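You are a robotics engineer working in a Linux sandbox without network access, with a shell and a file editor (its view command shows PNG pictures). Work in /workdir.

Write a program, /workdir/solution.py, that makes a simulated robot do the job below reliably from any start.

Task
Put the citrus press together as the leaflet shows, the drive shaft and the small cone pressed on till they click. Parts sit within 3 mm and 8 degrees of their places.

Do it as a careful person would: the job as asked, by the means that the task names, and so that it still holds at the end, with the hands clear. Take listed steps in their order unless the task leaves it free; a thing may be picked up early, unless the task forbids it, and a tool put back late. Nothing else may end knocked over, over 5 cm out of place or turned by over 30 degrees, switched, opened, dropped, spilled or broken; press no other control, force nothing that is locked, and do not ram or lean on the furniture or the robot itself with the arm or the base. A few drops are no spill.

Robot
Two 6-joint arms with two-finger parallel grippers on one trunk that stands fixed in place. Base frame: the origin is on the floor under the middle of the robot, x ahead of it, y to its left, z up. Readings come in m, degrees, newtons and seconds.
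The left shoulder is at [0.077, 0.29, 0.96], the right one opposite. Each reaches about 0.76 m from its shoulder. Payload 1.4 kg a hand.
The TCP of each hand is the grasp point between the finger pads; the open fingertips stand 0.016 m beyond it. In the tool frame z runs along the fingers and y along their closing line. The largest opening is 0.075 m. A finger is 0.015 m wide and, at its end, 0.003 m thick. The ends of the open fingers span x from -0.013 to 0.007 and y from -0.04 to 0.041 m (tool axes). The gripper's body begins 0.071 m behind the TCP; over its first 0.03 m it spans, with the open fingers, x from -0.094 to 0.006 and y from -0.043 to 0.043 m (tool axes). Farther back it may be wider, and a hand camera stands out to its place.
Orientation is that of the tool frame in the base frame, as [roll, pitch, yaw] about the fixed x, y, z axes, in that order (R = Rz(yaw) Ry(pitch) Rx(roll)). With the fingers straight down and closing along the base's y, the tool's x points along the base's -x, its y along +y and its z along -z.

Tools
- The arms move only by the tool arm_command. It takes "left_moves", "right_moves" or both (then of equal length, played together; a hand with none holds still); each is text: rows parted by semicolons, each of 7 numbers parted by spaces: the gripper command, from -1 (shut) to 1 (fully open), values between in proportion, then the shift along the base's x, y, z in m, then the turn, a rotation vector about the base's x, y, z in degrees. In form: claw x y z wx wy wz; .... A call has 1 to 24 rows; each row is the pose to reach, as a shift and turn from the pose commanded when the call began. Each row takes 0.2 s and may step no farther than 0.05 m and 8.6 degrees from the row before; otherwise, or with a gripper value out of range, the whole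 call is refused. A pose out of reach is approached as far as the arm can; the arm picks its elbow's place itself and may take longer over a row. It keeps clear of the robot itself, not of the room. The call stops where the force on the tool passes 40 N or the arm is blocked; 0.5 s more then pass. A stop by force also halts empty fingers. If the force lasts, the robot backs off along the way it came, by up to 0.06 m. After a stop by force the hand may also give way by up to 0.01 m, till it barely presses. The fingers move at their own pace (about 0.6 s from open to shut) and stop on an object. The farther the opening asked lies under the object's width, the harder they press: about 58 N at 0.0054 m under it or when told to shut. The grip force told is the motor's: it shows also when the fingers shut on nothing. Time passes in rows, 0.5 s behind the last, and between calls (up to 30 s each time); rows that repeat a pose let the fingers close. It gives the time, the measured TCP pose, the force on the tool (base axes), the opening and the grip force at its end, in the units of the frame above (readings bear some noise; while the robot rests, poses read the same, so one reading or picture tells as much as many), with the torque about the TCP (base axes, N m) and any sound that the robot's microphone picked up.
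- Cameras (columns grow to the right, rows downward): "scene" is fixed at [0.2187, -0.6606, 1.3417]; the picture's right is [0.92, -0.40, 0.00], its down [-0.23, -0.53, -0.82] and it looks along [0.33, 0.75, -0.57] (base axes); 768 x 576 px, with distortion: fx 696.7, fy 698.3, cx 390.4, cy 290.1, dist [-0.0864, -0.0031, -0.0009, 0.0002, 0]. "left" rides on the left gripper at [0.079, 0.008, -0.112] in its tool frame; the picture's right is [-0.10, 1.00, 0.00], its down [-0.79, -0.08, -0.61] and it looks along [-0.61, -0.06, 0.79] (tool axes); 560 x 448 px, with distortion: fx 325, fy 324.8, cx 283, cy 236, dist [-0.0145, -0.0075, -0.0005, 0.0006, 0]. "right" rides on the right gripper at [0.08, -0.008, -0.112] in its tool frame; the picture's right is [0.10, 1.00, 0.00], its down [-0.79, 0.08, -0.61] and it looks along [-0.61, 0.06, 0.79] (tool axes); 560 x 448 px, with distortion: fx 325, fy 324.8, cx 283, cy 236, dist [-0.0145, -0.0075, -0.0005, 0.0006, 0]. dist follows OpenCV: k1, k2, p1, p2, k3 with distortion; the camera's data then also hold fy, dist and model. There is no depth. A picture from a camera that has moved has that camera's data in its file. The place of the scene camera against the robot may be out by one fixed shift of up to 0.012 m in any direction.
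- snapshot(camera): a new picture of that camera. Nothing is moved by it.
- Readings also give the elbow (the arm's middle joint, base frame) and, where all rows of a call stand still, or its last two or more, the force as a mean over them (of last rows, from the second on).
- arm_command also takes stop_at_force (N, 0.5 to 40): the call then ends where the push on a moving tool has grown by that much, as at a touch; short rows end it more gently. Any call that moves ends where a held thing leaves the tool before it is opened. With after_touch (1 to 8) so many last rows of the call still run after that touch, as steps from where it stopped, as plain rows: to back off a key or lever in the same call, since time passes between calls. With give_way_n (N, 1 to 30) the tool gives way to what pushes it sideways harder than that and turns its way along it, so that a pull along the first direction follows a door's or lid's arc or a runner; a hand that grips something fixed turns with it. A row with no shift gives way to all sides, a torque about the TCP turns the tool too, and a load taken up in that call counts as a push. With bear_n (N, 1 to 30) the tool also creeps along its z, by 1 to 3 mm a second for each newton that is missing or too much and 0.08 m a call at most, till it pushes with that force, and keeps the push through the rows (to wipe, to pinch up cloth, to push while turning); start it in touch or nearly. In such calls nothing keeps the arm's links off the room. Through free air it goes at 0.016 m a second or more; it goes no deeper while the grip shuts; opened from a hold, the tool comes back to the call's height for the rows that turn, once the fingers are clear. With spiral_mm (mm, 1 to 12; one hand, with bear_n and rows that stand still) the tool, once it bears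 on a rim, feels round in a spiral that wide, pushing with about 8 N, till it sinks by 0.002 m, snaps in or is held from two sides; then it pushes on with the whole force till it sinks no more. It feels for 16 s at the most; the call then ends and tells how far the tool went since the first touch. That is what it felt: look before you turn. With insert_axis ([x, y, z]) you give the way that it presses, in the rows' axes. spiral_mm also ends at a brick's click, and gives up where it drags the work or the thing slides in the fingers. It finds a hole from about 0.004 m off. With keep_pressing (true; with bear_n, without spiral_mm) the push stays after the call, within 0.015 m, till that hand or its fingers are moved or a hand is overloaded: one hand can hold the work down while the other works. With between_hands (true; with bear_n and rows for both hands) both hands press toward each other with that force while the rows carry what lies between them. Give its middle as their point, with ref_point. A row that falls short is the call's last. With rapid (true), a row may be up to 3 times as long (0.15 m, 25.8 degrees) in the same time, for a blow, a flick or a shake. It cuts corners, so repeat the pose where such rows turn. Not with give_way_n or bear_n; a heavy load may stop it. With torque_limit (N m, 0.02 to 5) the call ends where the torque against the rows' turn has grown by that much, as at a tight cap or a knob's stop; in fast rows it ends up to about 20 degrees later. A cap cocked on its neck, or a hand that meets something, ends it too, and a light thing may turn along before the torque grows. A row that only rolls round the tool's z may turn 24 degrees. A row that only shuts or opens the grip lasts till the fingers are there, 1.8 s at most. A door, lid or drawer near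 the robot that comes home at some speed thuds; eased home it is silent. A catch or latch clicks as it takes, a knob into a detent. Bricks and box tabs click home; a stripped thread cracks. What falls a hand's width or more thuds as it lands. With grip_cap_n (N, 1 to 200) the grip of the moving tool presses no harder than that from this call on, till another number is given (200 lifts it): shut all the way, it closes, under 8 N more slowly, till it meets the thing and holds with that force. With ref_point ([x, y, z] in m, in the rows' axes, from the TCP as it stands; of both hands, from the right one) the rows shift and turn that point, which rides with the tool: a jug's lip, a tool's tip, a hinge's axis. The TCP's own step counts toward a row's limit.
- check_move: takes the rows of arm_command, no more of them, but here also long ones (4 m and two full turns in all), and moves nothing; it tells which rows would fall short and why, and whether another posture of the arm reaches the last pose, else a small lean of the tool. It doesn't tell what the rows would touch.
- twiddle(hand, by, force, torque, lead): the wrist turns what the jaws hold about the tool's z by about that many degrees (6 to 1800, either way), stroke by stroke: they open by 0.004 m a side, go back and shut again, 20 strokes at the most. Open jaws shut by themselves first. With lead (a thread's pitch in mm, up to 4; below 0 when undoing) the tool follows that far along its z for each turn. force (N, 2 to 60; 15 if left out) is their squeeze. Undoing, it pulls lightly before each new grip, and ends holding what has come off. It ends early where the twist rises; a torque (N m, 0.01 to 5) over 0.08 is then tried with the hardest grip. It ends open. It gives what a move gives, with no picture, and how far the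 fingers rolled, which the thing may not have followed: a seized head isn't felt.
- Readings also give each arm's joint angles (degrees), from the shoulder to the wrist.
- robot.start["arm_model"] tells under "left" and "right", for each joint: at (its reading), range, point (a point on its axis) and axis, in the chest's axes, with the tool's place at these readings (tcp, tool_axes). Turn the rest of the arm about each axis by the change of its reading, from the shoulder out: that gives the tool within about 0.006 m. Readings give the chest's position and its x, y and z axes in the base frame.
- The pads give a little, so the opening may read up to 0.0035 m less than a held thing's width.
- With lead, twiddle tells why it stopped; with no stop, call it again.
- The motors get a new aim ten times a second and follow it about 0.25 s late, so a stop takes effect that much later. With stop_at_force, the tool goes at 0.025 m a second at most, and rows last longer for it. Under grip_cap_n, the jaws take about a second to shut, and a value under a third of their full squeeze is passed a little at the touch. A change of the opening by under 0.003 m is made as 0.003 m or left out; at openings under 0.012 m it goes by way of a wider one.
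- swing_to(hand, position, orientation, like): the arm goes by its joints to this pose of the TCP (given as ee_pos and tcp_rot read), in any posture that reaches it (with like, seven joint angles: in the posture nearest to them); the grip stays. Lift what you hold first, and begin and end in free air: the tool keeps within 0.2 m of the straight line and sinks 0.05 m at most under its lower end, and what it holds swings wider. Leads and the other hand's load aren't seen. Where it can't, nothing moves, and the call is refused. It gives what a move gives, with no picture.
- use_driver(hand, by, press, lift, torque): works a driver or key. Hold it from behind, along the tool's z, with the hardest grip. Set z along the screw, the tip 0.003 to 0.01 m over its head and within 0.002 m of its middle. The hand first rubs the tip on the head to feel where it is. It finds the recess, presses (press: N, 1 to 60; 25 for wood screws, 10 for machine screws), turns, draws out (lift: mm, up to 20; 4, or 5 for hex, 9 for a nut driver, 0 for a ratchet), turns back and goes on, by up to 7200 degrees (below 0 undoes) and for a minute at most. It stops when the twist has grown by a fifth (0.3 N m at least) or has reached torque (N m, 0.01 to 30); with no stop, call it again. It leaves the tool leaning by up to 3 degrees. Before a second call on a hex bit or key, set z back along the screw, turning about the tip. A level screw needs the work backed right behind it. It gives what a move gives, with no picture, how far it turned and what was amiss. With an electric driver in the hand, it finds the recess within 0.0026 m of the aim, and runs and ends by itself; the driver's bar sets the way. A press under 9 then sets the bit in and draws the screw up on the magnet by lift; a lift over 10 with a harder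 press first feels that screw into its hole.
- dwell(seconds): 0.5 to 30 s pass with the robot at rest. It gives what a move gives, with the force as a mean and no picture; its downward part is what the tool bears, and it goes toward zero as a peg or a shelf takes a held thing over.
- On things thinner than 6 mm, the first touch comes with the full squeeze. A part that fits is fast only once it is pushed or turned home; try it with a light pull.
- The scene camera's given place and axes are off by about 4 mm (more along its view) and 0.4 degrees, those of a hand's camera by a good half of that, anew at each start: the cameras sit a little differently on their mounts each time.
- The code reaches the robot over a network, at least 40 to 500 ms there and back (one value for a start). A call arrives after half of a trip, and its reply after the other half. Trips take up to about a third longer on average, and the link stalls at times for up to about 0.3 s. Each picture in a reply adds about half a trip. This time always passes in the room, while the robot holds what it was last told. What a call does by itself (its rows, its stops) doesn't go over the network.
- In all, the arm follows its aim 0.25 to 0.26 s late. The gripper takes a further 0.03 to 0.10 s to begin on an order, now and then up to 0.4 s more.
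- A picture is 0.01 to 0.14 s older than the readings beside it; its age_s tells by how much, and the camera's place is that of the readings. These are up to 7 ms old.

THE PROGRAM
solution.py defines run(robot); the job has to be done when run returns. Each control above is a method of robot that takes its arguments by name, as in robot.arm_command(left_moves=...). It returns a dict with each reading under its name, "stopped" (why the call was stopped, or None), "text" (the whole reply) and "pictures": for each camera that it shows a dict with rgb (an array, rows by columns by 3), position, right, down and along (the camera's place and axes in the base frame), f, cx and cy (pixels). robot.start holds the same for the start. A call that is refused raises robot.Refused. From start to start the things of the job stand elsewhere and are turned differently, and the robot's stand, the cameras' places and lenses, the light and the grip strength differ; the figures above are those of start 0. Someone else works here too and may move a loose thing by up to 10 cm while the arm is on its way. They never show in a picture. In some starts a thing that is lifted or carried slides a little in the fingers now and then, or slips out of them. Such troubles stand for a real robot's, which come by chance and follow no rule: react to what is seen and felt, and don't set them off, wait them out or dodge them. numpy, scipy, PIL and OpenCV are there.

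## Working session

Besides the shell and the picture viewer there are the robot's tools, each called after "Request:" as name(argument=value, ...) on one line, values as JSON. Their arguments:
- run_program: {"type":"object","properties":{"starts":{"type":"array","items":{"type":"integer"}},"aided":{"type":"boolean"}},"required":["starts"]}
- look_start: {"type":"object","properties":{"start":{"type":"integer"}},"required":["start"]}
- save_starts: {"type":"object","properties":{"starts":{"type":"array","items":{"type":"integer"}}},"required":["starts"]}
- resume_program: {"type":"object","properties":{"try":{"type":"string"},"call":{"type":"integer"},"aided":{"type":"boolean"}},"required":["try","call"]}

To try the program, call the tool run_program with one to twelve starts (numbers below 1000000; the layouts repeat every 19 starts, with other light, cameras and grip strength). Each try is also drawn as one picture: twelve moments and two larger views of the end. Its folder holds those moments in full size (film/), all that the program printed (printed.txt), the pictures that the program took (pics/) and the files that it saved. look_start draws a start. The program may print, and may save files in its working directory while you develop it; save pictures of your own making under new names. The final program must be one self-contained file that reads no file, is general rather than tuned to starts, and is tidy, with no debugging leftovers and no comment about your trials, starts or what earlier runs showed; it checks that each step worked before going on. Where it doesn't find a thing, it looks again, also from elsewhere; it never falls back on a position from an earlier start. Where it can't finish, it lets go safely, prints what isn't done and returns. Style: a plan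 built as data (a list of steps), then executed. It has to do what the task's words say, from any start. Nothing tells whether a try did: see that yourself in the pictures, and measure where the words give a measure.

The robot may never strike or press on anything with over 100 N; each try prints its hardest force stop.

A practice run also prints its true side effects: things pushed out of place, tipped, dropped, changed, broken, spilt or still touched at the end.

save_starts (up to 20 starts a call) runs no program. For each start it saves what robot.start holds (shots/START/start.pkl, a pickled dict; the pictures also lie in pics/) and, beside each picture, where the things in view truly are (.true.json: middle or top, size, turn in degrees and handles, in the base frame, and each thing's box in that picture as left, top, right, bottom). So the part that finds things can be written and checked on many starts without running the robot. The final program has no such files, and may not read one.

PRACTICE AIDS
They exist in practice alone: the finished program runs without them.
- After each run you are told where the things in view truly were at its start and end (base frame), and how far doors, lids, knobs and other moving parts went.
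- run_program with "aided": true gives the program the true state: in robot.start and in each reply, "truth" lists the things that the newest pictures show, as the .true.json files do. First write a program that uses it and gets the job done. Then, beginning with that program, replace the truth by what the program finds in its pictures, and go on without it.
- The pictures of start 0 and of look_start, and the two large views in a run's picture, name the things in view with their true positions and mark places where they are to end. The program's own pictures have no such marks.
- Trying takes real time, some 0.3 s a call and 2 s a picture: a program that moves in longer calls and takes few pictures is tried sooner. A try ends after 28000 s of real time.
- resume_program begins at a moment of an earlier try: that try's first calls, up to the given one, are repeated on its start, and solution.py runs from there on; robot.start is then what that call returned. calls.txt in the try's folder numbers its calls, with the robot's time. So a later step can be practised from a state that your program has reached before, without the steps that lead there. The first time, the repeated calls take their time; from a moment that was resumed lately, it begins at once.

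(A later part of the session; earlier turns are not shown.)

Request:
run_program(starts=[26,27,31,37,22,24])

```text
start 26: the program ran to its end; ended at 568 s after 206 calls; force stops 0; side effects: none; picture: runs/015_start26/film.png
truly, at the start (base frame, m): citrus press base middle [0.431, -0.024, 0.772], turned -89.0 degrees; seal ring middle [0.207, -0.105, 0.745], turned 31.0 degrees; juice jug middle [0.479, 0.13, 0.766], turned 50.0 degrees; pulp strainer middle [0.468, -0.174, 0.752], turned -87.0 degrees; pulp wiper middle [0.335, 0.104, 0.753], turned -81.0 degrees; large cone middle [0.219, -0.185, 0.765], turned 6.0 degrees; dust cover middle [0.339, -0.158, 0.787], turned -85.0 degrees; drive shaft middle [0.235, 0.07, 0.79], turned -113.0 degrees; small cone middle [0.247, -0.028, 0.759], turned -5.0 degrees; shaft holder middle [0.235, 0.07, 0.751], turned -113.0 degrees; clear dome middle [0.435, 0.305, 0.782], turned -90.0 degrees; leaflet middle [0.619, -0.015, 0.885], turned -90.0 degrees; green jar lid middle [0.265, 0.38, 0.746], turned -90.0 degrees; red jar lid middle [0.265, 0.47, 0.746], turned -90.0 degrees
truly, at the end (base frame, m): citrus press base middle [0.431, -0.024, 0.772], turned -89.0 degrees; seal ring middle [0.448, -0.044, 0.795], turned -31.0 degrees; juice jug middle [0.479, 0.13, 0.766], turned 50.0 degrees; pulp strainer middle [0.468, -0.174, 0.752], turned -87.0 degrees; pulp wiper middle [0.335, 0.104, 0.753], turned -81.0 degrees; large cone middle [0.219, -0.185, 0.765], turned 6.0 degrees; dust cover middle [0.339, -0.158, 0.787], turned -85.0 degrees; drive shaft middle [0.431, -0.024, 0.836], turned 180.0 degrees; small cone middle [0.247, -0.028, 0.759], turned -5.0 degrees; yoghurt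 maker middle [0.43, 0.525, 0.766], turned -90.0 degrees; blue yoghurt jar middle [0.41, 0.685, 0.773], turned -90.0 degrees; orange yoghurt jar middle [0.328, 0.73, 0.773], turned -90.0 degrees; leaflet middle [0.619, 0.525, 0.885], turned -90.0 degrees; green yoghurt jar middle [0.495, 0.685, 0.773], turned -90.0 degrees
01(2.5) wipw 1.06(2.0)
#165   search l seal ring False
#168  v49 r basb 1.13(0.8) wipw 0.95(0.9) hols 1.12(0.9) shad 1.09(0.7) jugj 0.89(0.9) cons 1.08(1.0) domy 0.68(1.4) strs 1.05(0.9)
#168   search r seal ring False
#169  v50 s strs 1.14(0.0) basb 1.12(0.0) covd 1.24(0.0) hols 1.17(0.0) wipw 0.99(0.0) cons 1.10(0.0) conl 1.04(0.0) shad 1.06(0.0) domy 1.16(0.0) jugj 1.01(0.0)
#169   search s seal ring False
#172  v51 l strs 1.11(5.0) basb 1.12(4.8) covd 1.05(5.0) shad 1.15(5.1) conl 1.00(5.2)
#172   search l seal ring False
#175  v52 r strs 1.08(4.2) basb 0.94(4.0) covd 1.13(4.4) hols 1.07(4.1) cons 1.00(4.2) wipw 0.87(4.0) conl 0.93(4.6) domy 0.81(3.8) jugj 0.71(3.9)
#175   search r seal ring False
#176  v53 s strs 1.13(0.0) basb 1.17(0.0) covd 1.20(0.0) conl 1.03(0.0) shad 1.08(0.0) jugj 1.01(0.0) cons 1.03(0.0) hols 1.00(0.0) domy 0.21(0.0)
#176   search s seal ring False
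#179  v54 l basb 0.93(9.0) strs 0.90(10.6) hols 1.04(6.9) wipw 1.06(7.2) jugj 1.16(7.9) covd 0.84(9.6) cons 1.07(7.8) conl 0.92(9.1) domy 1.08(6.0)
#179   search l seal ring False
#182  v55 r basb 1.10(4.9) hols 1.09(5.9) wipw 0.94(5.9) jugj 0.96(5.7) shad 1.07(4.4) domy 0.93(7.6)
#182   search r seal ring False
#183  v56 s strs 1.14(0.0) basb 1.13(0.0) covd 1.22(0.0) hols 1.15(0.0) wipw 0.99(0.0) jugj 1.03(0.0) cons 0.97(0.0) conl 1.05(0.0) shad 1.09(0.0) domy 0.99(0.0)
#183   search s seal ring False
#188  v57 l strs 0.86(12.1) basb 1.17(11.2) covd 0.89(10.8) shad 1.03(11.3)
#188   search l seal ring False
#193  v58 r strs 1.09(6.8) basb 1.05(7.9) wipw 0.84(9.1) covd 0.91(7.4) shad 0.99(7.6) jugj 0.68(8.9) domy 0.91(10.6)
#193   search r seal ring False
#194  v59 s strs 1.10(0.0) basb 1.14(0.0) covd 1.22(0.0) conl 1.02(0.0) shad 1.10(0.0) cons 1.07(0.0) wipw 0.99(0.0) jugj 1.02(0.0)
#194   search s seal ring False
#197  v60 l basb 0.99(3.8) jugj 1.05(3.4) strs 0.87(4.7) covd 0.74(4.0) wipw 1.10(3.0) shad 1.05(4.1)
#197   search l seal ring False
#200  v61 r basb 1.16(2.8) jugj 1.12(2.0) wipw 1.07(2.4) shad 1.07(2.7) domy 0.97(1.8)
#200   search r seal ring False
#201  v62 s strs 1.12(0.0) basb 1.09(0.0) covd 1.24(0.0) wipw 1.01(0.0) jugj 1.04(0.0) conl 1.02(0.0) cons 1.08(0.0) shad 1.12(0.0) domy 0.92(0.0)
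#201   search s seal ring False
seal ring: the seal ring is nowhere to be seen
seal ring: the seal ring is nowhere to be seen
seal ring: the seal ring is nowhere to be seen
#205 FAILED ? t 563 real 773
Not done: seal ring, jug, strainer, wiper, small cone, large cone, dust cover

start 27: the program ran to its end; ended at 175 s after 111 calls; force stops 0; side effects: none; picture: runs/015_start27/film.png
truly, at the start (base frame, m): citrus press base middle [0.371, -0.076, 0.772], turned 92.0 degrees; seal ring middle [0.179, 0.053, 0.745], turned -178.0 degrees; juice jug middle [0.479, 0.08, 0.766], turned 50.0 degrees; pulp strainer middle [0.474, -0.223, 0.752], turned -86.0 degrees; pulp wiper middle [0.311, 0.076, 0.753], turned 68.0 degrees; large cone middle [0.223, -0.098, 0.765], turned 163.0 degrees; dust cover middle [0.33, -0.212, 0.787], turned -83.0 degrees; drive shaft middle [0.217, 0.122, 0.79], turned -84.0 degrees; small cone middle [0.224, -0.219, 0.759], turned 88.0 degrees; shaft holder middle [0.217, 0.122, 0.751], turned -84.0 degrees; clear dome middle [0.435, 0.255, 0.782], turned -90.0 degrees; green jar lid middle [0.265, 0.33, 0.746], turned -90.0 degrees; leaflet middle [0.619, -0.065, 0.885], turned -90.0 degrees; red jar lid middle [0.265, 0.42, 0.746], turned -90.0 degrees
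truly, at the end (base frame, m): citrus press base middle [0.362, -0.079, 0.772], turned 102.0 degrees; seal ring middle [0.179, 0.053, 0.745], turned -178.0 degrees; juice jug middle [0.479, 0.08, 0.766], turned 50.0 degrees; pulp strainer middle [0.474, -0.223, 0.752], turned -86.0 degrees; pulp wiper middle [0.311, 0.076, 0.753], turned 68.0 degrees; large cone middle [0.223, -0.098, 0.765], turned 163.0 degrees; dust cover middle [0.33, -0.212, 0.787], turned -83.0 degrees; small cone middle [0.224, -0.219, 0.759], turned 88.0 degrees; shaft holder middle [0.216, 0.123, 0.751], turned -84.0 degrees; clear dome middle [0.435, 0.255, 0.782], turned -90.0 degrees; leaflet middle [0.619, -0.065, 0.885], turned -90.0 degrees
 arm would meet the robot's body; short by 0.009 m and 1.0 degrees)"]
#90 l {} F [-0.1, -1.0, -0.2] w 0.0445 0.1 ["left hand out of reach, approached as far as the arm can: row 1 (row 1: the arm would meet the robot's body; short by 0.009 m and 1.0 degrees)"]
#91 l {} F [-0.2, 0.0, 0.7] w 0.0445 0.0 ["left hand out of reach, approached as far as the arm can: row 1 (row 1: the arm would meet the robot's body; short by 0.009 m and 1.0 degrees)"]
#92 l {} F [0.6, -0.7, -0.1] w 0.0445 0.2 ["left hand out of reach, approached as far as the arm can: row 1 (row 1: the arm would meet the robot's body; short by 0.009 m and 1.0 degrees)"]
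#93 l {} F [-0.5, -1.1, 0.0] w 0.0445 0.1 ["left hand out of reach, approached as far as the arm can: row 1 (row 1: the arm would meet the robot's body; short by 0.009 m and 1.0 degrees)"]
#94  v15 l hols 1.12(0.2) rins 1.00(0.1) wipw 1.13(0.2) cons 1.04(0.1)
#95 l {} F [-0.1, 0.2, 0.8] w 0.0445 0.1 ["left hand out of reach, approached as far as the arm can: row 1 (row 1: the arm would meet the robot's body; short by 0.01 m and 1.0 degrees)"]
#96 l {} F [-0.1, -0.4, 0.4] w 0.0445 0.0 ["left hand out of reach, approached as far as the arm can: row 1 (row 1: the arm would meet the robot's body; short by 0.01 m and 1.0 degrees)"]
#97 l {} F [0.6, 0.3, 1.0] w 0.0445 0.2 ["left hand out of reach, approached as far as the arm can: row 1 (row 1: the arm would meet the robot's body; short by 0.01 m and 1.0 degrees)"]
#98 l {} F [0.0, 0.2, 0.0] w 0.0445 0.0 ["left hand out of reach, approached as far as the arm can: row 1 (row 1: the arm would meet the robot's body; short by 0.01 m and 1.0 degrees)"]
#101  v16 l hols 1.17(0.5) wipw 1.19(0.4)
#101   refit seal ring 0.05
#101    in hand [-14.5   2.2  79.7] lean -27.3 w 27.5 f 0.1
seal ring: a move was refused: row 1 steps farther than a row can; nothing moved
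seal ring: a move was refused: row 1 steps farther than a row can; nothing moved
seal ring: a move was refused: row 1 steps farther than a row can; nothing moved
seal ring: a move was refused: row 1 steps farther than a row can; nothing moved
seal ring: a move was refused: row 1 steps farther than a row can; nothing moved
seal ring: a move was refused: row 1 steps farther than a row can; nothing moved
seal ring: a move was refused: row 1 steps farther than a row can; nothing moved
#101 FAILED rins in base: [140.3 180.7  42.9] tilt 0.2 head -99.0 t 173 real 298
Not done: seal ring, jug, strainer, wiper, small cone, large cone, dust cover

start 31: the program ran to its end; ended at 825 s after 521 calls; force stops 0; side effects: none; picture: runs/015_start31/film.png
truly, at the start (base frame, m): citrus press base middle [0.552, 0.024, 0.772], turned -175.0 degrees; seal ring middle [0.371, -0.074, 0.745], turned 94.0 degrees; juice jug middle [0.629, 0.18, 0.766], turned 50.0 degrees; pulp strainer middle [0.62, -0.12, 0.752], turned -82.0 degrees; pulp wiper middle [0.477, 0.205, 0.753], turned -98.0 degrees; large cone middle [0.424, -0.001, 0.765], turned 151.0 degrees; dust cover middle [0.495, -0.123, 0.787], turned -92.0 degrees; drive shaft middle [0.378, 0.214, 0.79], turned -80.0 degrees; small cone middle [0.366, 0.114, 0.759], turned 149.0 degrees; shaft holder middle [0.378, 0.214, 0.751], turned -80.0 degrees; green jar lid middle [0.415, 0.43, 0.746], turned -90.0 degrees; clear dome middle [0.585, 0.355, 0.782], turned -90.0 degrees; red jar lid middle [0.415, 0.52, 0.746], turned -90.0 degrees; orange jar lid middle [0.415, 0.61, 0.746], turned -90.0 degrees
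truly, at the end (base frame, m): citrus press base middle [0.552, 0.024, 0.772], turned -175.0 degrees; juice jug middle [0.545, 0.023, 0.816], turned -171.0 degrees; pulp strainer middle [0.551, 0.024, 0.847], turned -17.0 degrees; pulp wiper middle [0.552, 0.024, 0.855], turned -175.0 degrees; large cone middle [0.551, 0.024, 0.896], turned 140.0 degrees; dust cover middle [0.55, 0.025, 0.899], turned -86.0 degrees; green jar lid middle [0.415, 0.43, 0.746], turned -90.0 degrees; red jar lid middle [0.415, 0.52, 0.746], turned -90.0 degrees; orange jar lid middle [0.415, 0.61, 0.746], turned -90.0 degrees; shaft holder middle [0.377, 0.214, 0.751], turned -80.0 degrees; clear dome middle [0.585, 0.355, 0.782], turned -90.0 degrees; yoghurt maker middle [0.58, 0.575, 0.766], turned -90.0 degrees
 -1.01, 3.4] moved [-1.  -0.7 -3.2  0.2  0.6  0.2]
#435   press 10 F [2.41, -1.25, 8.79] moved [-2.  -1.  -5.5  0.2  0.7 -0.1]
#436   press 16 F [0.14, 0.72, 13.97] moved [-4.2 -0.9 -8.1  0.4  1.4 -0.2]
#437 l {} F [0.6, 0.0, 18.2] w 0.0406 52.3 ['heard: snap']
#437   press 21 F [0.95, -0.55, 18.35] moved [ -4.8  -0.  -11.8   0.4   1.8  -0.2]
#438   home [ 1.3 -0.7  0.3]
#441  v71 l strs 0.96(0.8) cons 0.98(0.5) wipw 1.04(0.8) domy 0.47(1.1)
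#441 DONE cons in base: [ -1.    0.4 128. ] tilt 0.9 head -179.9 t 697 real 1192
#441 PICK large cone right cost 2.0 yaw 44 lean 36 stop None
#445  v72 r strs 0.90(1.5) conl 0.66(1.4) hols 1.04(2.4) covd 0.69(1.3) jugj 0.63(1.4) domy 0.62(3.1) wipw 0.86(1.6) basb 0.62(1.3)
#448  v73 r conl 0.50(2.2) basb 0.79(3.2) hols 0.90(3.5) covd 0.54(2.6) domy 0.86(5.7) jugj 1.05(3.1)
#455  v74 r conl 0.72(1.4) hols 1.03(0.9) covd 0.66(1.7) jugj 0.83(1.2) domy 0.76(1.4) basb 0.77(1.3)
#455    in hand [ 7.4 -0.1 18.5] lean 35.1 w 56.4 f 51.6
#458  v75 r cons 0.78(1.9) conl 0.78(0.3) wipw 0.79(1.7) domy 0.90(1.9) strs 0.76(1.7)
#458    in hand [ 7.2  0.1 18.7] lean 34.8 w 56.4 f 52.6
#461   thread 27 True [ 0.8 26.3  0.3]
#462  v76 r cons 0.60(0.8) conl 0.75(0.3) wipw 0.85(0.7) domy 0.87(0.6) basb 0.76(0.7) jugj 0.47(0.7) strs 0.75(0.7)
#462    in hand [ 7.4  0.  18.6] lean 35.2 w 56.4 f 51.8
#469   thread 16 True [ 0.3 15.7  0.1]
#471   thread 3 True [0.6 3.5 0.2]
#472   press 4 F [1.2, 0.47, 2.69] moved [-0.6 -0.5 -4.9 -0.2  0.1 -0.1]
#473   home [ 1.2 -0.2  0.4]
#476  v77 r strs 0.90(1.6) conl 0.94(0.9) domy 0.88(1.8) wipw 0.62(1.6)
#476 DONE conl in base: [ -0.4  -0.2 130.5] tilt 0.8 head 164.7 t 755 real 1281
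#476 PICK dust cover left cost 2.4 yaw -45 lean 43 stop None
#481  v78 l covd 0.90(3.5)
#486  v79 l covd 1.00(1.8) basb 0.95(2.7)
#493  v80 l covd 1.03(0.7) basb 0.73(1.4) jugj 0.88(1.3)
#493    in hand [62.3 -0.5 74.4] lean 43.4 w 20.3 f 52.0
#497  v81 l covd 1.01(0.1) conl 0.82(2.2)
#497    in hand [62.3 -0.4 74.4] lean 43.4 w 20.3 f 52.1
#506   thread 16 True [ 1.5 16.5  0.2]
#507  v82 l covd 1.08(0.1) conl 0.82(2.2) strs 0.58(2.3)
#507    in hand [62.3 -0.3 74.4] lean 43.4 w 20.3 f 52.3
#513   thread 5 True [1.9 4.9 0.5]
#515   thread 3 True [0.3 0.5 0.1]
#516   press 4 F [-0.53, 0.81, 2.45] moved [-1.7 -0.5 -1.8  0.5  0.3 -0.4]
#517   home [1.6 0.5 0.8]
#520  v83 l covd 1.00(0.8) strs 0.42(0.7) conl 0.79(0.8)
#520 DONE covd in base: [ -0.3  -0.4 111.3] tilt 0.4 head 179.7 t 819 real 1377
The citrus press is together.

start 37: the program ran to its end; ended at 504 s after 329 calls; force stops 0; side effects: none; picture: runs/015_start37/film.png
truly, at the start (base frame, m): citrus press base middle [0.431, -0.087, 0.772], turned -91.0 degrees; seal ring middle [0.247, -0.152, 0.745], turned 65.0 degrees; juice jug middle [0.479, 0.08, 0.766], turned 50.0 degrees; pulp strainer middle [0.48, -0.21, 0.752], turned -90.0 degrees; pulp wiper middle [0.337, 0.043, 0.753], turned -86.0 degrees; large cone middle [0.243, -0.227, 0.765], turned 171.0 degrees; dust cover middle [0.35, -0.216, 0.787], turned -89.0 degrees; drive shaft middle [0.237, 0.088, 0.79], turned -97.0 degrees; small cone middle [0.27, -0.077, 0.759], turned -118.0 degrees; shaft holder middle [0.237, 0.088, 0.751], turned -97.0 degrees; clear dome middle [0.435, 0.255, 0.782], turned -90.0 degrees; leaflet middle [0.619, -0.065, 0.885], turned -90.0 degrees; green jar lid middle [0.265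, 0.33, 0.746], turned -90.0 degrees
truly, at the end (base frame, m): citrus press base middle [0.431, -0.087, 0.772], turned -91.0 degrees; juice jug middle [0.43, -0.093, 0.816], turned -95.0 degrees; pulp strainer middle [0.43, -0.088, 0.847], turned -61.0 degrees; pulp wiper middle [0.431, -0.087, 0.855], turned -91.0 degrees; large cone middle [0.431, -0.087, 0.896], turned -145.0 degrees; dust cover middle [0.43, -0.088, 0.899], turned -74.0 degrees; drive shaft middle [0.431, -0.087, 0.836], turned 178.0 degrees; red jar lid middle [0.265, 0.42, 0.746], turned -90.0 degrees; orange jar lid middle [0.265, 0.51, 0.746], turned -90.0 degrees; green jar lid middle [0.265, 0.33, 0.746], turned -90.0 degrees; yoghurt maker middle [0.43, 0.475, 0.766], turned -90.0 degrees; orange yoghurt jar middle [0.328, 0.68, 0.773], turned -90.0 degrees; blue yoghurt jar middle [0.41, 0.635, 0.773], turned -90.0 degrees; clear dome middle [0.435, 0.255, 0.782], turned -90.0 degrees; green yoghurt jar middle [0.495, 0.635, 0.773], turned -90.0 degrees; leaflet middle [0.619, 0.475, 0.885], turned -90.0 degrees
 -0.2]
#248 r {} F [0.5, 0.6, 15.6] w 0.04 58.5 ['heard: snap']
#248   press 16 F [0.23, 0.14, 15.28] moved [-1.5 -0.6 -2.8 -0.3  0.2 -0.3]
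#249   home [ 1.3 -0.1  0.5]
#252  v44 r strs 0.87(0.7) cons 0.86(0.6) wipw 1.01(0.7) basb 0.71(0.9) domy 0.90(0.5) jugj 0.21(0.8)
#252 DONE cons in base: [ -0.1   0.4 128.1] tilt 1.6 head -0.5 t 391 real 690
#252 PICK large cone left cost 2.0 yaw -89 lean 29 stop None
#257  v45 l covd 1.06(4.2) conl 0.98(4.5)
#262  v46 l conl 0.82(1.8) covd 0.85(1.8)
#269  v47 l conl 0.75(2.5) covd 0.87(1.4)
#269    in hand [ 5.1 -0.1 19.4] lean 28.2 w 56.0 f 58.6
#272  v48 l strs 0.90(2.9) cons 0.83(2.8) covd 1.07(3.6) conl 0.81(0.2) wipw 0.71(2.9) basb 0.62(3.2) jugj 0.46(3.0)
#272    in hand [ 5.2 -0.1 19.3] lean 28.1 w 56.0 f 59.3
#278   thread 27 True [ 2.2 26.8  0.5]
#279  v49 l strs 0.89(0.7) covd 1.00(0.8) cons 0.67(0.6) conl 0.79(0.2) wipw 0.70(0.7) basb 0.68(0.8) jugj 0.91(0.8)
#279    in hand [ 5.3 -0.2 19.2] lean 28.2 w 56.0 f 59.1
#284   thread 16 True [ 0.7 12.4  0.3]
#286   thread 3 True [0.4 3.5 0.2]
#287   press 4 F [0.94, -0.49, 3.5] moved [-0.5 -0.1 -4.2  0.4  0.3  0. ]
#288   home [0.6 0.9 0.6]
#291  v50 l strs 0.89(0.8) covd 1.05(0.9) conl 1.00(0.4) wipw 0.85(0.8) jugj 0.15(1.0)
#291 DONE conl in base: [  0.3  -0.2 131.1] tilt 1.5 head 135.3 t 448 real 792
#291 PICK dust cover right cost 1.5 yaw 15 lean 22 stop None
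#294  v51 r basb 0.90(3.3) covd 1.06(2.6) strs 0.94(3.3) rins 0.43(3.3) wipw 0.53(3.3) conl 0.91(3.2) jugj 0.85(3.3) domy 0.79(4.4)
#297  v52 r covd 1.02(1.3) strs 0.86(1.6) rins 0.26(1.7) jugj 0.73(1.6) wipw 0.71(1.7) domy 0.75(2.8) basb 0.72(1.7)
#304  v53 r basb 0.70(0.8) covd 1.06(0.3) strs 0.92(0.8) rins 0.38(0.8) wipw 0.58(0.8) conl 0.98(0.7) jugj 0.74(0.8) domy 0.80(1.8)
#304    in hand [32.4  0.1 91.6] lean 21.6 w 20.4 f 59.0
#307  v54 r covd 1.01(0.1) strs 0.66(2.2) conl 0.79(2.1) domy 1.02(1.8)
#307    in hand [32.4  0.1 91.7] lean 21.6 w 20.4 f 58.9
#315   thread 16 True [ 0.7 15.8  0.2]
#316  v55 r strs 0.52(1.7) covd 1.08(0.1) conl 0.73(1.6) wipw 0.57(1.7) domy 0.98(1.7)
#316    in hand [32.5  0.  91.7] lean 21.6 w 20.4 f 58.7
#322   thread 5 True [0.4 5.7 0.1]
#323   thread 3 True [0.7 3.1 0.2]
#324   press 4 F [2.12, 0.75, 3.44] moved [-1.2 -0.3 -3.8 -0.1  0.4 -0.1]
#325   home [ 1.8 -0.4  0.3]
#328  v56 r conl 0.63(0.9) domy 1.01(1.1) wipw 0.38(1.0) strs 0.42(1.0) covd 1.22(1.8)
#328 DONE covd in base: [  0.4  -0.5 111. ] tilt 0.2 head 105.2 t 499 real 882
The citrus press is together.

start 22: the program ran to its end; ended at 702 s after 376 calls; force stops 0; side effects: press hood on the floor; picture: runs/015_start22/film.png
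truly, at the start (base frame, m): citrus press base middle [0.496, -0.029, 0.772], turned -80.0 degrees; seal ring middle [0.442, 0.177, 0.745], turned -169.0 degrees; juice jug middle [0.579, 0.13, 0.766], turned 50.0 degrees; pulp strainer middle [0.58, -0.16, 0.752], turned -90.0 degrees; pulp wiper middle [0.439, 0.101, 0.753], turned -81.0 degrees; large cone middle [0.335, -0.156, 0.765], turned 173.0 degrees; dust cover middle [0.447, -0.16, 0.787], turned -90.0 degrees; drive shaft middle [0.339, 0.166, 0.79], turned -81.0 degrees; small cone middle [0.333, -0.057, 0.759], turned -35.0 degrees; red jar lid middle [0.365, 0.47, 0.746], turned -90.0 degrees; green jar lid middle [0.365, 0.38, 0.746], turned -90.0 degrees; orange jar lid middle [0.365, 0.56, 0.746], turned -90.0 degrees; yoghurt maker middle [0.53, 0.525, 0.766], turned -90.0 degrees; shaft holder middle [0.339, 0.166, 0.751], turned -81.0 degrees; clear dome middle [0.535, 0.305, 0.782], turned -90.0 degrees; orange yoghurt jar middle [0.428, 0.73, 0.773], turned -90.0 degrees
truly, at the end (base frame, m): citrus press base middle [0.496, -0.029, 0.772], turned -81.0 degrees; seal ring middle [0.496, -0.028, 0.795], turned 170.0 degrees; juice jug middle [0.497, -0.034, 0.816], turned -79.0 degrees; pulp strainer middle [0.495, -0.028, 0.847], turned -96.0 degrees; pulp wiper middle [0.496, -0.028, 0.855], turned -80.0 degrees; large cone middle [0.495, -0.029, 0.896], turned 168.0 degrees; drive shaft middle [0.496, -0.029, 0.836], turned -81.0 degrees; red jar lid middle [0.365, 0.47, 0.746], turned -90.0 degrees; green jar lid middle [0.365, 0.38, 0.746], turned -90.0 degrees; orange jar lid middle [0.365, 0.56, 0.746], turned -90.0 degrees; yoghurt maker middle [0.53, 0.525, 0.766], turned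 -90.0 degrees; clear dome middle [0.535, 0.305, 0.782], turned -90.0 degrees; shaft holder middle [0.338, 0.167, 0.751], turned -81.0 degrees; orange yoghurt jar middle [0.428, 0.73, 0.773], turned -90.0 degrees; blue yoghurt jar middle [0.51, 0.685, 0.773], turned -90.0 degrees
))
#339 PICK dust cover right cost 2.4 yaw 45 lean 36 stop None
#341  v63 r basb 0.51(1.2) covd 0.93(1.1) strs 0.90(1.2) hols 1.12(1.4) rins 0.36(1.2) jugj 0.74(1.2) conl 0.98(1.2) wipw 0.52(1.2) domy 1.05(1.1) cons 0.44(1.2) shad 0.68(1.2)
#344  v64 r basb 0.40(0.8) covd 0.90(0.5) strs 0.88(0.8) hols 1.09(0.6) rins 0.38(0.8) wipw 0.75(0.8) conl 0.90(0.8) jugj 0.73(0.8) domy 1.17(1.0) cons 0.67(0.8) shad 1.01(0.8)
#351  v65 r basb 0.41(0.9) covd 0.89(0.5) hols 1.13(0.3) strs 0.83(0.7) jugj 0.49(0.8) rins 0.06(0.8) conl 0.96(0.6) wipw 0.65(0.7) domy 1.00(0.6)
#351    in hand [52.9 -0.1 82. ] lean 35.9 w 20.5 f 50.6
#353 r {} F [0.2, -0.5, -1.7] w 0.0 39.4 ['heard: thud', 'stopped in row 5 (right hand): the held thing left the tool; the commanded pose is now the measured one']
dust cover: stopped in row 5 (right hand): the held thing left the tool; the commanded pose is now the measured one
#354  v66 r covd 0.23(0.0) strs 0.99(2.5) conl 1.02(2.5) domy 1.02(2.7) wipw 0.78(2.5)
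#354   refit dust cover 0.19
dust cover: it slipped out of the fingers
#355 r {} F [0.9, 0.3, -0.3] w 0.0 39.0 ['heard: thud']
#357  v67 l basb 0.93(2.0) strs 1.02(1.7) rins 0.26(1.9) wipw 0.66(1.7) conl 0.96(1.7) jugj 0.98(1.9)
#357   search l dust cover False
#360  v68 r strs 1.05(2.1) basb 0.98(2.0) hols 1.10(1.3) conl 1.06(2.2) wipw 0.74(2.1) jugj 0.80(2.0) rins 0.44(2.1) domy 0.93(0.5)
#360   search r dust cover False
#361  v69 s strs 1.09(0.1) basb 0.90(0.1) conl 1.07(0.1) jugj 0.91(0.1) wipw 0.76(0.1)
#361   search s dust cover False
#364  v70 l basb 0.97(1.5) strs 0.97(1.6) jugj 0.64(1.5) rins 0.34(1.5)
#364   search l dust cover ('base', array([506.9, -28.7, 847.5]))
#364 PICK dust cover left cost 2.4 yaw -35 lean 43 stop None
#366  v71 l covd 0.29(2.1) conl 1.03(2.2) strs 0.77(2.1)
dust cover: it does not look as it should
#368  v72 l basb 0.93(3.0) strs 1.00(2.8) rins 0.22(2.9) wipw 0.71(2.8) conl 0.97(2.8) jugj 0.92(2.9)
#368   search l dust cover False
#371  v73 r strs 1.05(1.8) basb 0.96(1.7) hols 1.15(1.4) conl 1.06(1.9) wipw 0.77(1.8) jugj 0.75(1.8) rins 0.43(1.8) domy 0.82(0.8)
#371   search r dust cover False
#372  v74 s strs 1.09(0.0) basb 0.89(0.0) conl 1.06(0.0) jugj 0.90(0.0) wipw 0.77(0.0)
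#372   search s dust cover False
#375  v75 l basb 0.97(2.1) strs 0.98(1.5) jugj 0.62(1.8) rins 0.33(1.8)
#375   search l dust cover ('base', array([506.5, -28.3, 849.5]))
#375 DONE covd in base: [  0.2  -1.2 109.3] tilt 2.8 head 0.0 t 695 real 1093
The citrus press is together.

start 24: the program ran to its end; ended at 727 s after 376 calls; force stops 0; side effects: none; picture: runs/015_start24/film.png
truly, at the start (base frame, m): citrus press base middle [0.488, -0.124, 0.772], turned -91.0 degrees; seal ring middle [0.279, -0.154, 0.745], turned 49.0 degrees; juice jug middle [0.529, 0.03, 0.766], turned 50.0 degrees; pulp strainer middle [0.533, -0.259, 0.752], turned -90.0 degrees; pulp wiper middle [0.38, 0.031, 0.753], turned -73.0 degrees; large cone middle [0.36, -0.092, 0.765], turned 114.0 degrees; dust cover middle [0.377, -0.249, 0.787], turned -90.0 degrees; drive shaft middle [0.264, -0.061, 0.79], turned -95.0 degrees; small cone middle [0.31, 0.138, 0.759], turned 164.0 degrees; shaft holder middle [0.264, -0.061, 0.751], turned -95.0 degrees; green jar lid middle [0.315, 0.28, 0.746], turned -90.0 degrees; clear dome middle [0.485, 0.205, 0.782], turned -90.0 degrees; red jar lid middle [0.315, 0.37, 0.746], turned -90.0 degrees
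truly, at the end (base frame, m): pulp strainer middle [0.487, -0.125, 0.847], turned -91.0 degrees; pulp wiper middle [0.488, -0.124, 0.855], turned -91.0 degrees; large cone middle [0.487, -0.124, 0.896], turned 99.0 degrees; dust cover middle [0.486, -0.125, 0.899], turned -91.0 degrees; drive shaft middle [0.488, -0.124, 0.836], turned 180.0 degrees; small cone middle [0.488, -0.124, 0.887], turned 88.0 degrees; green jar lid middle [0.315, 0.28, 0.746], turned -90.0 degrees; leaflet middle [0.669, 0.425, 0.885], turned -90.0 degrees
0.4]
#304  v56 r strs 0.77(0.9) cons 0.85(0.9) wipw 1.01(0.9) basb 0.78(0.7) jugj 0.93(0.8) domy 0.97(1.0)
#304 DONE cons in base: [ -0.    0.3 128.4] tilt 1.1 head -0.1 t 601 real 989
#304 PICK large cone right cost 1.5 yaw 29 lean 29 stop None
#307  v57 r basb 0.83(2.5) strs 0.92(2.7) conl 0.91(1.7) jugj 0.80(2.6) rins 0.32(2.6) domy 0.90(1.1) hols 1.05(1.1) covd 0.85(2.5)
#310  v58 r basb 0.98(1.8) conl 0.75(1.6) hols 0.94(1.5) domy 0.69(1.9) jugj 0.65(1.7)
#317  v59 r basb 0.83(0.4) conl 0.81(0.7) hols 0.94(0.4) strs 0.79(0.5) jugj 0.85(0.5) domy 0.93(0.1) covd 0.65(0.6)
#317    in hand [ 5.  -0.1 18.9] lean 27.7 w 56.6 f 59.3
#320  v60 r strs 0.80(1.9) cons 0.87(1.7) conl 0.83(0.2) wipw 0.94(1.9) domy 0.84(3.6) basb 0.73(2.4) jugj 0.77(2.1)
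#320    in hand [ 4.9  0.1 18.9] lean 27.5 w 56.6 f 59.2
#325   thread 27 True [ 0.5 26.1  0.2]
#326  v61 r strs 0.80(0.7) cons 0.63(0.7) conl 0.85(0.1) wipw 0.91(0.7) basb 0.83(0.8) jugj 1.07(0.7) domy 0.80(1.2)
#326    in hand [ 5.   0.1 18.9] lean 27.6 w 56.6 f 59.2
#334   thread 16 True [ 0.6 14.4  0.1]
#337   thread 3 True [1.  2.2 0.4]
#338   press 4 F [-0.18, -0.19, 2.9] moved [-0.4 -0.6 -2.6 -0.1  0.2 -0. ]
#339   home [0.9 1.3 0.3]
#342  v62 r strs 0.80(1.0) conl 1.04(1.1) wipw 1.06(0.9) domy 0.92(0.8)
#342 DONE conl in base: [  0.1   0.  131.3] tilt 0.9 head 75.0 t 665 real 1099
#342 PICK dust cover right cost 1.8 yaw 14 lean 29 stop None
#345  v63 r basb 0.84(4.0) covd 0.98(3.3) strs 0.85(4.0) rins 0.29(4.0) jugj 0.70(4.0) wipw 0.54(4.0) domy 0.82(5.1)
#348  v64 r covd 0.94(0.4) strs 0.85(0.3) rins 0.26(0.4) jugj 0.64(0.4) domy 0.83(0.7) basb 0.71(0.4)
#352  v65 r basb 0.67(0.7) covd 0.99(0.2) strs 0.91(0.7) rins 0.33(0.7) wipw 0.67(0.7) conl 0.94(0.6) jugj 0.78(0.7) domy 0.90(1.1)
#352    in hand [45.5  0.  87. ] lean 29.3 w 20.2 f 59.1
#355  v66 r covd 0.92(0.1) strs 0.61(1.9) conl 0.93(1.5) domy 0.92(2.9)
#355    in hand [45.4 -0.  87. ] lean 29.2 w 20.2 f 58.7
#365   thread 16 True [ 0.6 15.2  0.1]
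#366  v67 r strs 0.42(1.0) covd 1.05(0.2) conl 0.87(1.2) wipw 0.73(1.0) domy 0.93(1.2)
#366    in hand [45.5 -0.  87.1] lean 29.3 w 20.2 f 59.5
#370   thread 5 True [0.3 3.6 0.1]
#370   thread 3 True [0.3 3.6 0.1]
#371   press 4 F [-0.46, 0.01, 2.56] moved [-2.   0.  -3.6 -0.1  0.7  0.1]
#372   home [2.3 0.5 0.6]
#375  v68 r covd 1.16(2.0) strs 0.41(1.7) conl 0.62(1.7) domy 0.89(2.5) wipw 0.61(1.7)
#375 DONE covd in base: [  0.7  -0.8 111.3] tilt 0.6 head 90.1 t 722 real 1192
The citrus press is together.
```

```bash
cd /workdir; head -120 runs/015_start26/printed.txt | cut -c1-220
```

```text
#0  v0 s 
#0   search s base (None, array([431.9, -17.5, 740. ]))
#0   search s strainer (None, array([ 468.5, -168.8,  740. ]))
#0   search s large cone (None, array([ 219.2, -179.4,  740. ]))
#0   search s seal ring (None, array([206.4, -99. , 740. ]))
#0   search s small cone (None, array([247.3, -21.8, 740. ]))
#0   search s wiper (None, array([334.4, 109.9, 740. ]))
#0   search s shaft holder (None, array([234.4,  76.4, 740. ]))
#0   search s drive shaft ('shaft holder', array([234.2,  76.4, 745. ]))
#0   search s dust cover (None, array([ 338.7, -152.2,  740.1]))
#0   search s jug (None, array([475.5, 131.2, 740. ]))
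#0   refit drive shaft 1.10
#0  v1 l strs 1.12(28.9) basb 1.01(24.2) wipw 1.15(20.0) jugj 1.17(23.0) covd 1.16(23.6) cons 1.08(21.0) hols 0.00(20.6) shad 0.00(20.3)
#0   search l yoghurt dome (None, array([438.8, 310.1, 740. ]))
#0  v2 r basb 0.99(13.7) strs 1.08(15.0) covd 1.18(12.5) wipw 1.04(12.7) cons 1.01(9.0) hols 0.97(9.5) jugj 1.04(17.4) shad 1.00(9.2) conl 1.16(11.9) domy 1.16(21.4)
#0   refit drive shaft 0.99
#3  v3 l basb 1.11(3.5) strs 1.04(3.6) covd 0.92(4.5) cons 1.13(4.7) rins 0.99(5.7) conl 1.02(5.8) jugj 1.26(3.0)
#6  v4 r basb 1.08(1.9) wipw 0.94(2.2) strs 1.17(1.9) hols 1.09(2.6) jugj 0.85(2.4) cons 1.02(2.7) shad 1.20(2.4) domy 0.79(2.9) covd 1.13(2.4)
#6 SURVEY [ 190.5  525.3 -220.9  177. ] basb in None: [432.4 -19.4 740.1] tilt 0.0 head -89.2 []
#6 PICK drive shaft right cost 2.1 yaw 96 lean 22 stop None
#8  v5 r wipw 0.31(7.6) hols 0.43(6.1) shad 0.23(6.0) domy 0.67(11.2) jugj 0.70(9.6)
#8   refit shaft holder 0.99
#8   search r drive shaft ('shaft holder', array([231. ,  78.1, 745. ]))
#11  v6 r hols 1.05(0.9) wipw 0.29(1.2) shad 1.05(0.9) domy 0.70(1.8)
#18   thread 34.99999999999999 True [ 0.8 36.   0.2]
#20  v7 r hols 1.12(0.9) wipw 0.82(3.8) shad 1.13(0.8) domy 0.67(1.0)
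#20    in hand [14.5  0.1 43.6] lean 22.0 w 16.8 f 57.8
#22  v8 r basb 0.81(5.8) jugj 0.71(6.0) strs 1.00(6.5) wipw 1.14(4.5) shad 1.11(0.6) domy 0.48(5.7)
#22    in hand [14.2  0.1 44.1] lean 22.2 w 16.8 f 57.8
#25   thread 21 True [ 0.9 21.2  0.1]
#26  v9 r basb 1.02(0.3) strs 1.00(0.9) jugj 1.01(1.0) wipw 1.18(0.4) shad 1.12(0.3) domy 0.73(2.1)
#26    in hand [14.1  0.1 44.4] lean 22.4 w 16.8 f 57.5
#33   thread 10 True [1.  9.6 0.2]
#34   thread 3 True [0.3 2.3 0.1]
#35   press 4 F [-1.94, -1.71, 1.97] moved [-0.4  0.  -2.9  0.1  0.2  0.1]
#36   press 10 F [-0.47, -0.53, 7.81] moved [-1.5  0.1 -4.6 -0.1  0.4  0.2]
#37   press 16 F [-0.07, -0.14, 14.24] moved [-2.7 -0.4 -6.5 -0.3  0.8  0.2]
#38   press 21 F [0.88, 0.85, 18.64] moved [-3.7 -0.9 -7.8 -0.4  0.9  0.3]
#39 r {} F [2.7, 1.4, 21.7] w 0.0168 57.0 ['heard: snap']
#39   press 26 F [2.05, 1.9, 21.65] moved [ -5.4  -1.7 -11.3  -0.7   1.5   0.2]
#40   home [ 0.7 -1.4  0.3]
#43  v10 r basb 1.16(0.2) wipw 1.12(0.3) jugj 1.17(0.8) strs 1.11(0.5) shad 1.14(1.6) domy 0.92(1.0)
#43 DONE shad in base: [-0.3  0.5 48.3] tilt 0.3 head 88.5 t 90 real 169
#43 PICK seal ring left cost 7.7 yaw -149 lean 50 stop None
#47  v11 l rins 0.74(10.6) conl 1.01(11.3) cons 0.78(8.7) covd 0.00(8.4)
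#51  v12 l cons 0.70(2.7) covd 0.99(2.2) conl 0.47(2.2)
#57  v13 l conl 0.82(3.1) cons 0.77(0.9) covd 0.89(2.1)
#57    in hand [ 7.6 -1.2 18.7] lean 50.2 w 28.2 f 1.4
#62  v14 l strs 1.12(5.6) basb 1.22(4.8) shad 0.97(4.9) covd 1.39(5.8)
#62   refit seal ring 0.69
#62    in hand [13.7 -1.  12.9] lean 54.1 w 28.2 f 2.0
#67   thread 98 True [ 0.2 97.   0.2]
#68  v15 l strs 1.13(1.0) shad 0.90(1.0) basb 1.20(0.8) covd 1.34(1.0)
#68    in hand [13.7 -1.  12.9] lean 54.1 w 28.2 f 1.2
#70   thread 87 True [ 1.5 87.6  0.3]
#75   thread 73.3 True [14.2 73.3  4.3]
#76  v16 l strs 1.10(1.4) basb 1.19(1.2) shad 0.88(1.2)
#76   refit seal ring 0.21
#76    in hand [13.7 -1.  12.9] lean 54.1 w 28.4 f 2.6
#78 l {} F [1.3, -0.1, 0.7] w 0.0281 0.0 ['stopped in row 2 (left hand): the held thing left the tool; the commanded pose is now the measured one']
seal ring: stopped in row 2 (left hand): the held thing left the tool; the commanded pose is now the measured one
#81  v17 l strs 1.13(1.0) shad 0.95(1.0) basb 1.21(1.1) covd 1.34(1.0)
#81   refit seal ring 0.02
seal ring: it slipped out of the fingers
#86  v18 l basb 1.08(1.7) strs 1.02(3.2) covd 0.87(2.6) cons 1.10(1.3) shad 0.95(1.9) jugj 1.32(1.6) conl 1.01(2.6)
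#86   search l seal ring False
#89  v19 r basb 1.14(1.9) wipw 0.96(2.6) hols 1.09(3.0) jugj 0.91(2.9) shad 1.00(1.5) cons 1.00(2.2) strs 1.08(1.3) domy 0.81(3.9)
#89   search r seal ring False
#90  v20 s strs 1.12(0.0) basb 1.14(0.1) covd 1.25(0.1) hols 1.13(0.3) wipw 1.00(0.2) cons 1.11(0.1) conl 1.04(0.1) shad 1.14(0.1) domy 1.12(0.4) jugj 0.90(0.2)
#90   search s seal ring False
#93  v21 l strs 1.05(6.9) basb 1.11(6.8) covd 1.07(6.9) conl 1.01(7.0) shad 1.10(7.0)
#93   search l seal ring False
#96  v22 r strs 1.05(6.8) basb 0.91(6.4) covd 1.13(6.5) hols 1.05(5.9) cons 1.04(6.1) conl 0.99(6.3) wipw 0.87(6.1) domy 0.72(6.3) jugj 0.72(6.4)
#96   search r seal ring False
#97  v23 s strs 1.13(0.0) basb 1.18(0.0) covd 1.19(0.0) conl 1.05(0.0) shad 1.07(0.0) jugj 1.01(0.0) cons 1.07(0.0) domy 0.11(0.1)
#97   search s seal ring False
#100  v24 l basb 0.94(10.6) wipw 1.04(8.4) strs 0.96(12.6) hols 1.10(8.2) jugj 1.17(9.2) cons 1.06(9.4) covd 0.84(11.5) conl 0.96(11.1) domy 1.06(6.8)
#100   search l seal ring False
#103  v25 r basb 1.10(6.0) hols 1.12(6.8) wipw 1.00(6.8) jugj 0.98(6.8) shad 1.08(5.4) domy 1.00(8.5)
#103   search r seal ring False
#104  v26 s strs 1.14(0.1) basb 1.15(0.0) covd 1.20(0.0) hols 1.14(0.1) wipw 0.97(0.1) jugj 1.03(0.1) cons 0.99(0.0) conl 1.05(0.0) shad 1.08(0.0) domy 0.96(0.2)
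#104   search s seal ring False
#107  v27 l strs 1.04(9.5) covd 0.97(9.8) shad 1.07(9.1) basb 1.07(9.1)
#107   search l seal ring False
#110  v28 r strs 1.07(9.3) basb 1.04(10.5) wipw 0.85(11.9) covd 0.92(9.7) shad 0.97(10.1) jugj 0.68(11.7) domy 0.84(13.6)
#110   search r seal ring False
#111  v29 s strs 1.11(0.0) basb 1.15(0.0) covd 1.22(0.0) conl 1.03(0.0) shad 1.11(0.0) cons 1.08(0.0) wipw 0.98(0.0) jugj 1.03(0.0)
#111   search s seal ring False
#114  v30 l basb 1.02(5.0) strs 0.80(5.9) jugj 1.06(4.8) covd 0.75(5.1) wipw 1.06(4.5) shad 1.07(5.4)
#114   search l seal ring False
#117  v31 r basb 1.17(3.3) jugj 1.09(2.2) wipw 1.12(2.8) shad 1.08(3.2) domy 0.99(1.5)
#117   search r seal ring False
#118  v32 s strs 1.13(0.0) basb 1.10(0.0) covd 1.23(0.0) wipw 1.01(0.0) jugj 1.04(0.0) conl 1.02(0.0) cons 1.09(0.0) shad 1.13(0.0) domy 0.93(0.1)
#118   search s seal ring False
seal ring: the seal ring is nowhere to be seen
#124  v33 l basb 1.04(2.5) strs 1.06(3.4) covd 0.88(2.8) cons 1.09(1.7) shad 0.95(2.5) jugj 1.35(2.0) conl 1.03(2.3) wipw 1.12(1.6)
#124   search l seal ring False
#127  v34 r basb 1.13(0.3) wipw 0.92(0.7) hols 1.12(0.8) shad 1.07(0.4) jugj 0.91(0.9) cons 1.01(0.8) strs 1.07(0.7) domy 0.73(1.6)
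#127   search r seal ring False
#128  v35 s strs 1.14(0.0) basb 1.12(0.0) covd 1.24(0.0) hols 1.16(0.0) wipw 0.99(0.0) cons 1.09(0.0) conl 1.02(0.0) shad 1.12(0.0) domy 1.15(0.0) jugj 0.98(0.0)
#128   search s seal ring False
#131  v36 l strs 1.08(5.3) basb 1.09(5.3) covd 1.04(5.4) shad 1.12(5.5) conl 1.03(5.5)
#131   search l seal ring False
#134  v37 r strs 1.07(4.8) basb 0.96(4.6) covd 1.10(4.8) hols 1.00(4.5) cons 0.99(4.7) wipw 0.90(4.5) conl 0.93(4.9) domy 0.76(4.5) jugj 0.66(4.5)
#134   search r seal ring False
#135  v38 s strs 1.13(0.0) basb 1.17(0.0) covd 1.20(0.0) conl 1.03(0.0) shad 1.08(0.0) jugj 1.00(0.0) cons 1.06(0.0) hols 1.03(0.0) domy 0.04(0.0)
#135   search s seal ring False
#138  v39 l basb 0.96(9.3) wipw 1.05(7.4) strs 0.95(10.9) hols 1.11(7.0) jugj 1.15(8.3) covd 0.84(9.8) cons 1.04(8.0) conl 0.96(9.2) domy 1.10(6.3)
#138   search l seal ring False
#141  v40 r basb 1.11(4.9) hols 1.10(5.9) wipw 0.97(6.0) jugj 0.97(5.8) shad 1.08(4.3) domy 1.00(7.9)
#141   search r seal ring False
#142  v41 s strs 1.14(0.0) basb 1.14(0.0) covd 1.21(0.0) hols 1.15(0.0) wipw 0.97(0.0) jugj 1.04(0.0) cons 0.97(0.0) conl 1.05(0.0) shad 1.08(0.0) domy 0.97(0.1)
#142   search s seal ring False
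#147  v42 l basb 1.10(13.4) covd 0.70(13.0) shad 0.97(13.5) strs 1.08(14.2)
#147   search l seal ring False
#152  v43 r strs 1.06(7.7) basb 1.06(9.0) wipw 0.87(10.4) covd 0.88(8.2) shad 0.95(8.6) jugj 0.61(10.3) domy 0.91(12.2)
#152   search r seal ring False
#153  v44 s strs 1.12(0.0) basb 1.13(0.0) covd 1.21(0.0) conl 1.03(0.0) shad 1.09(0.0) cons 1.09(0.0) wipw 1.00(0.0) jugj 1.06(0.0)
#153   search s seal ring False
#156  v45 l basb 0.95(4.0) jugj 0.86(3.8) strs 0.72(4.8) covd 0.69(4.0) wipw 0.88(3.2) shad 1.00(4.2) conl 0.73(3.5)
```

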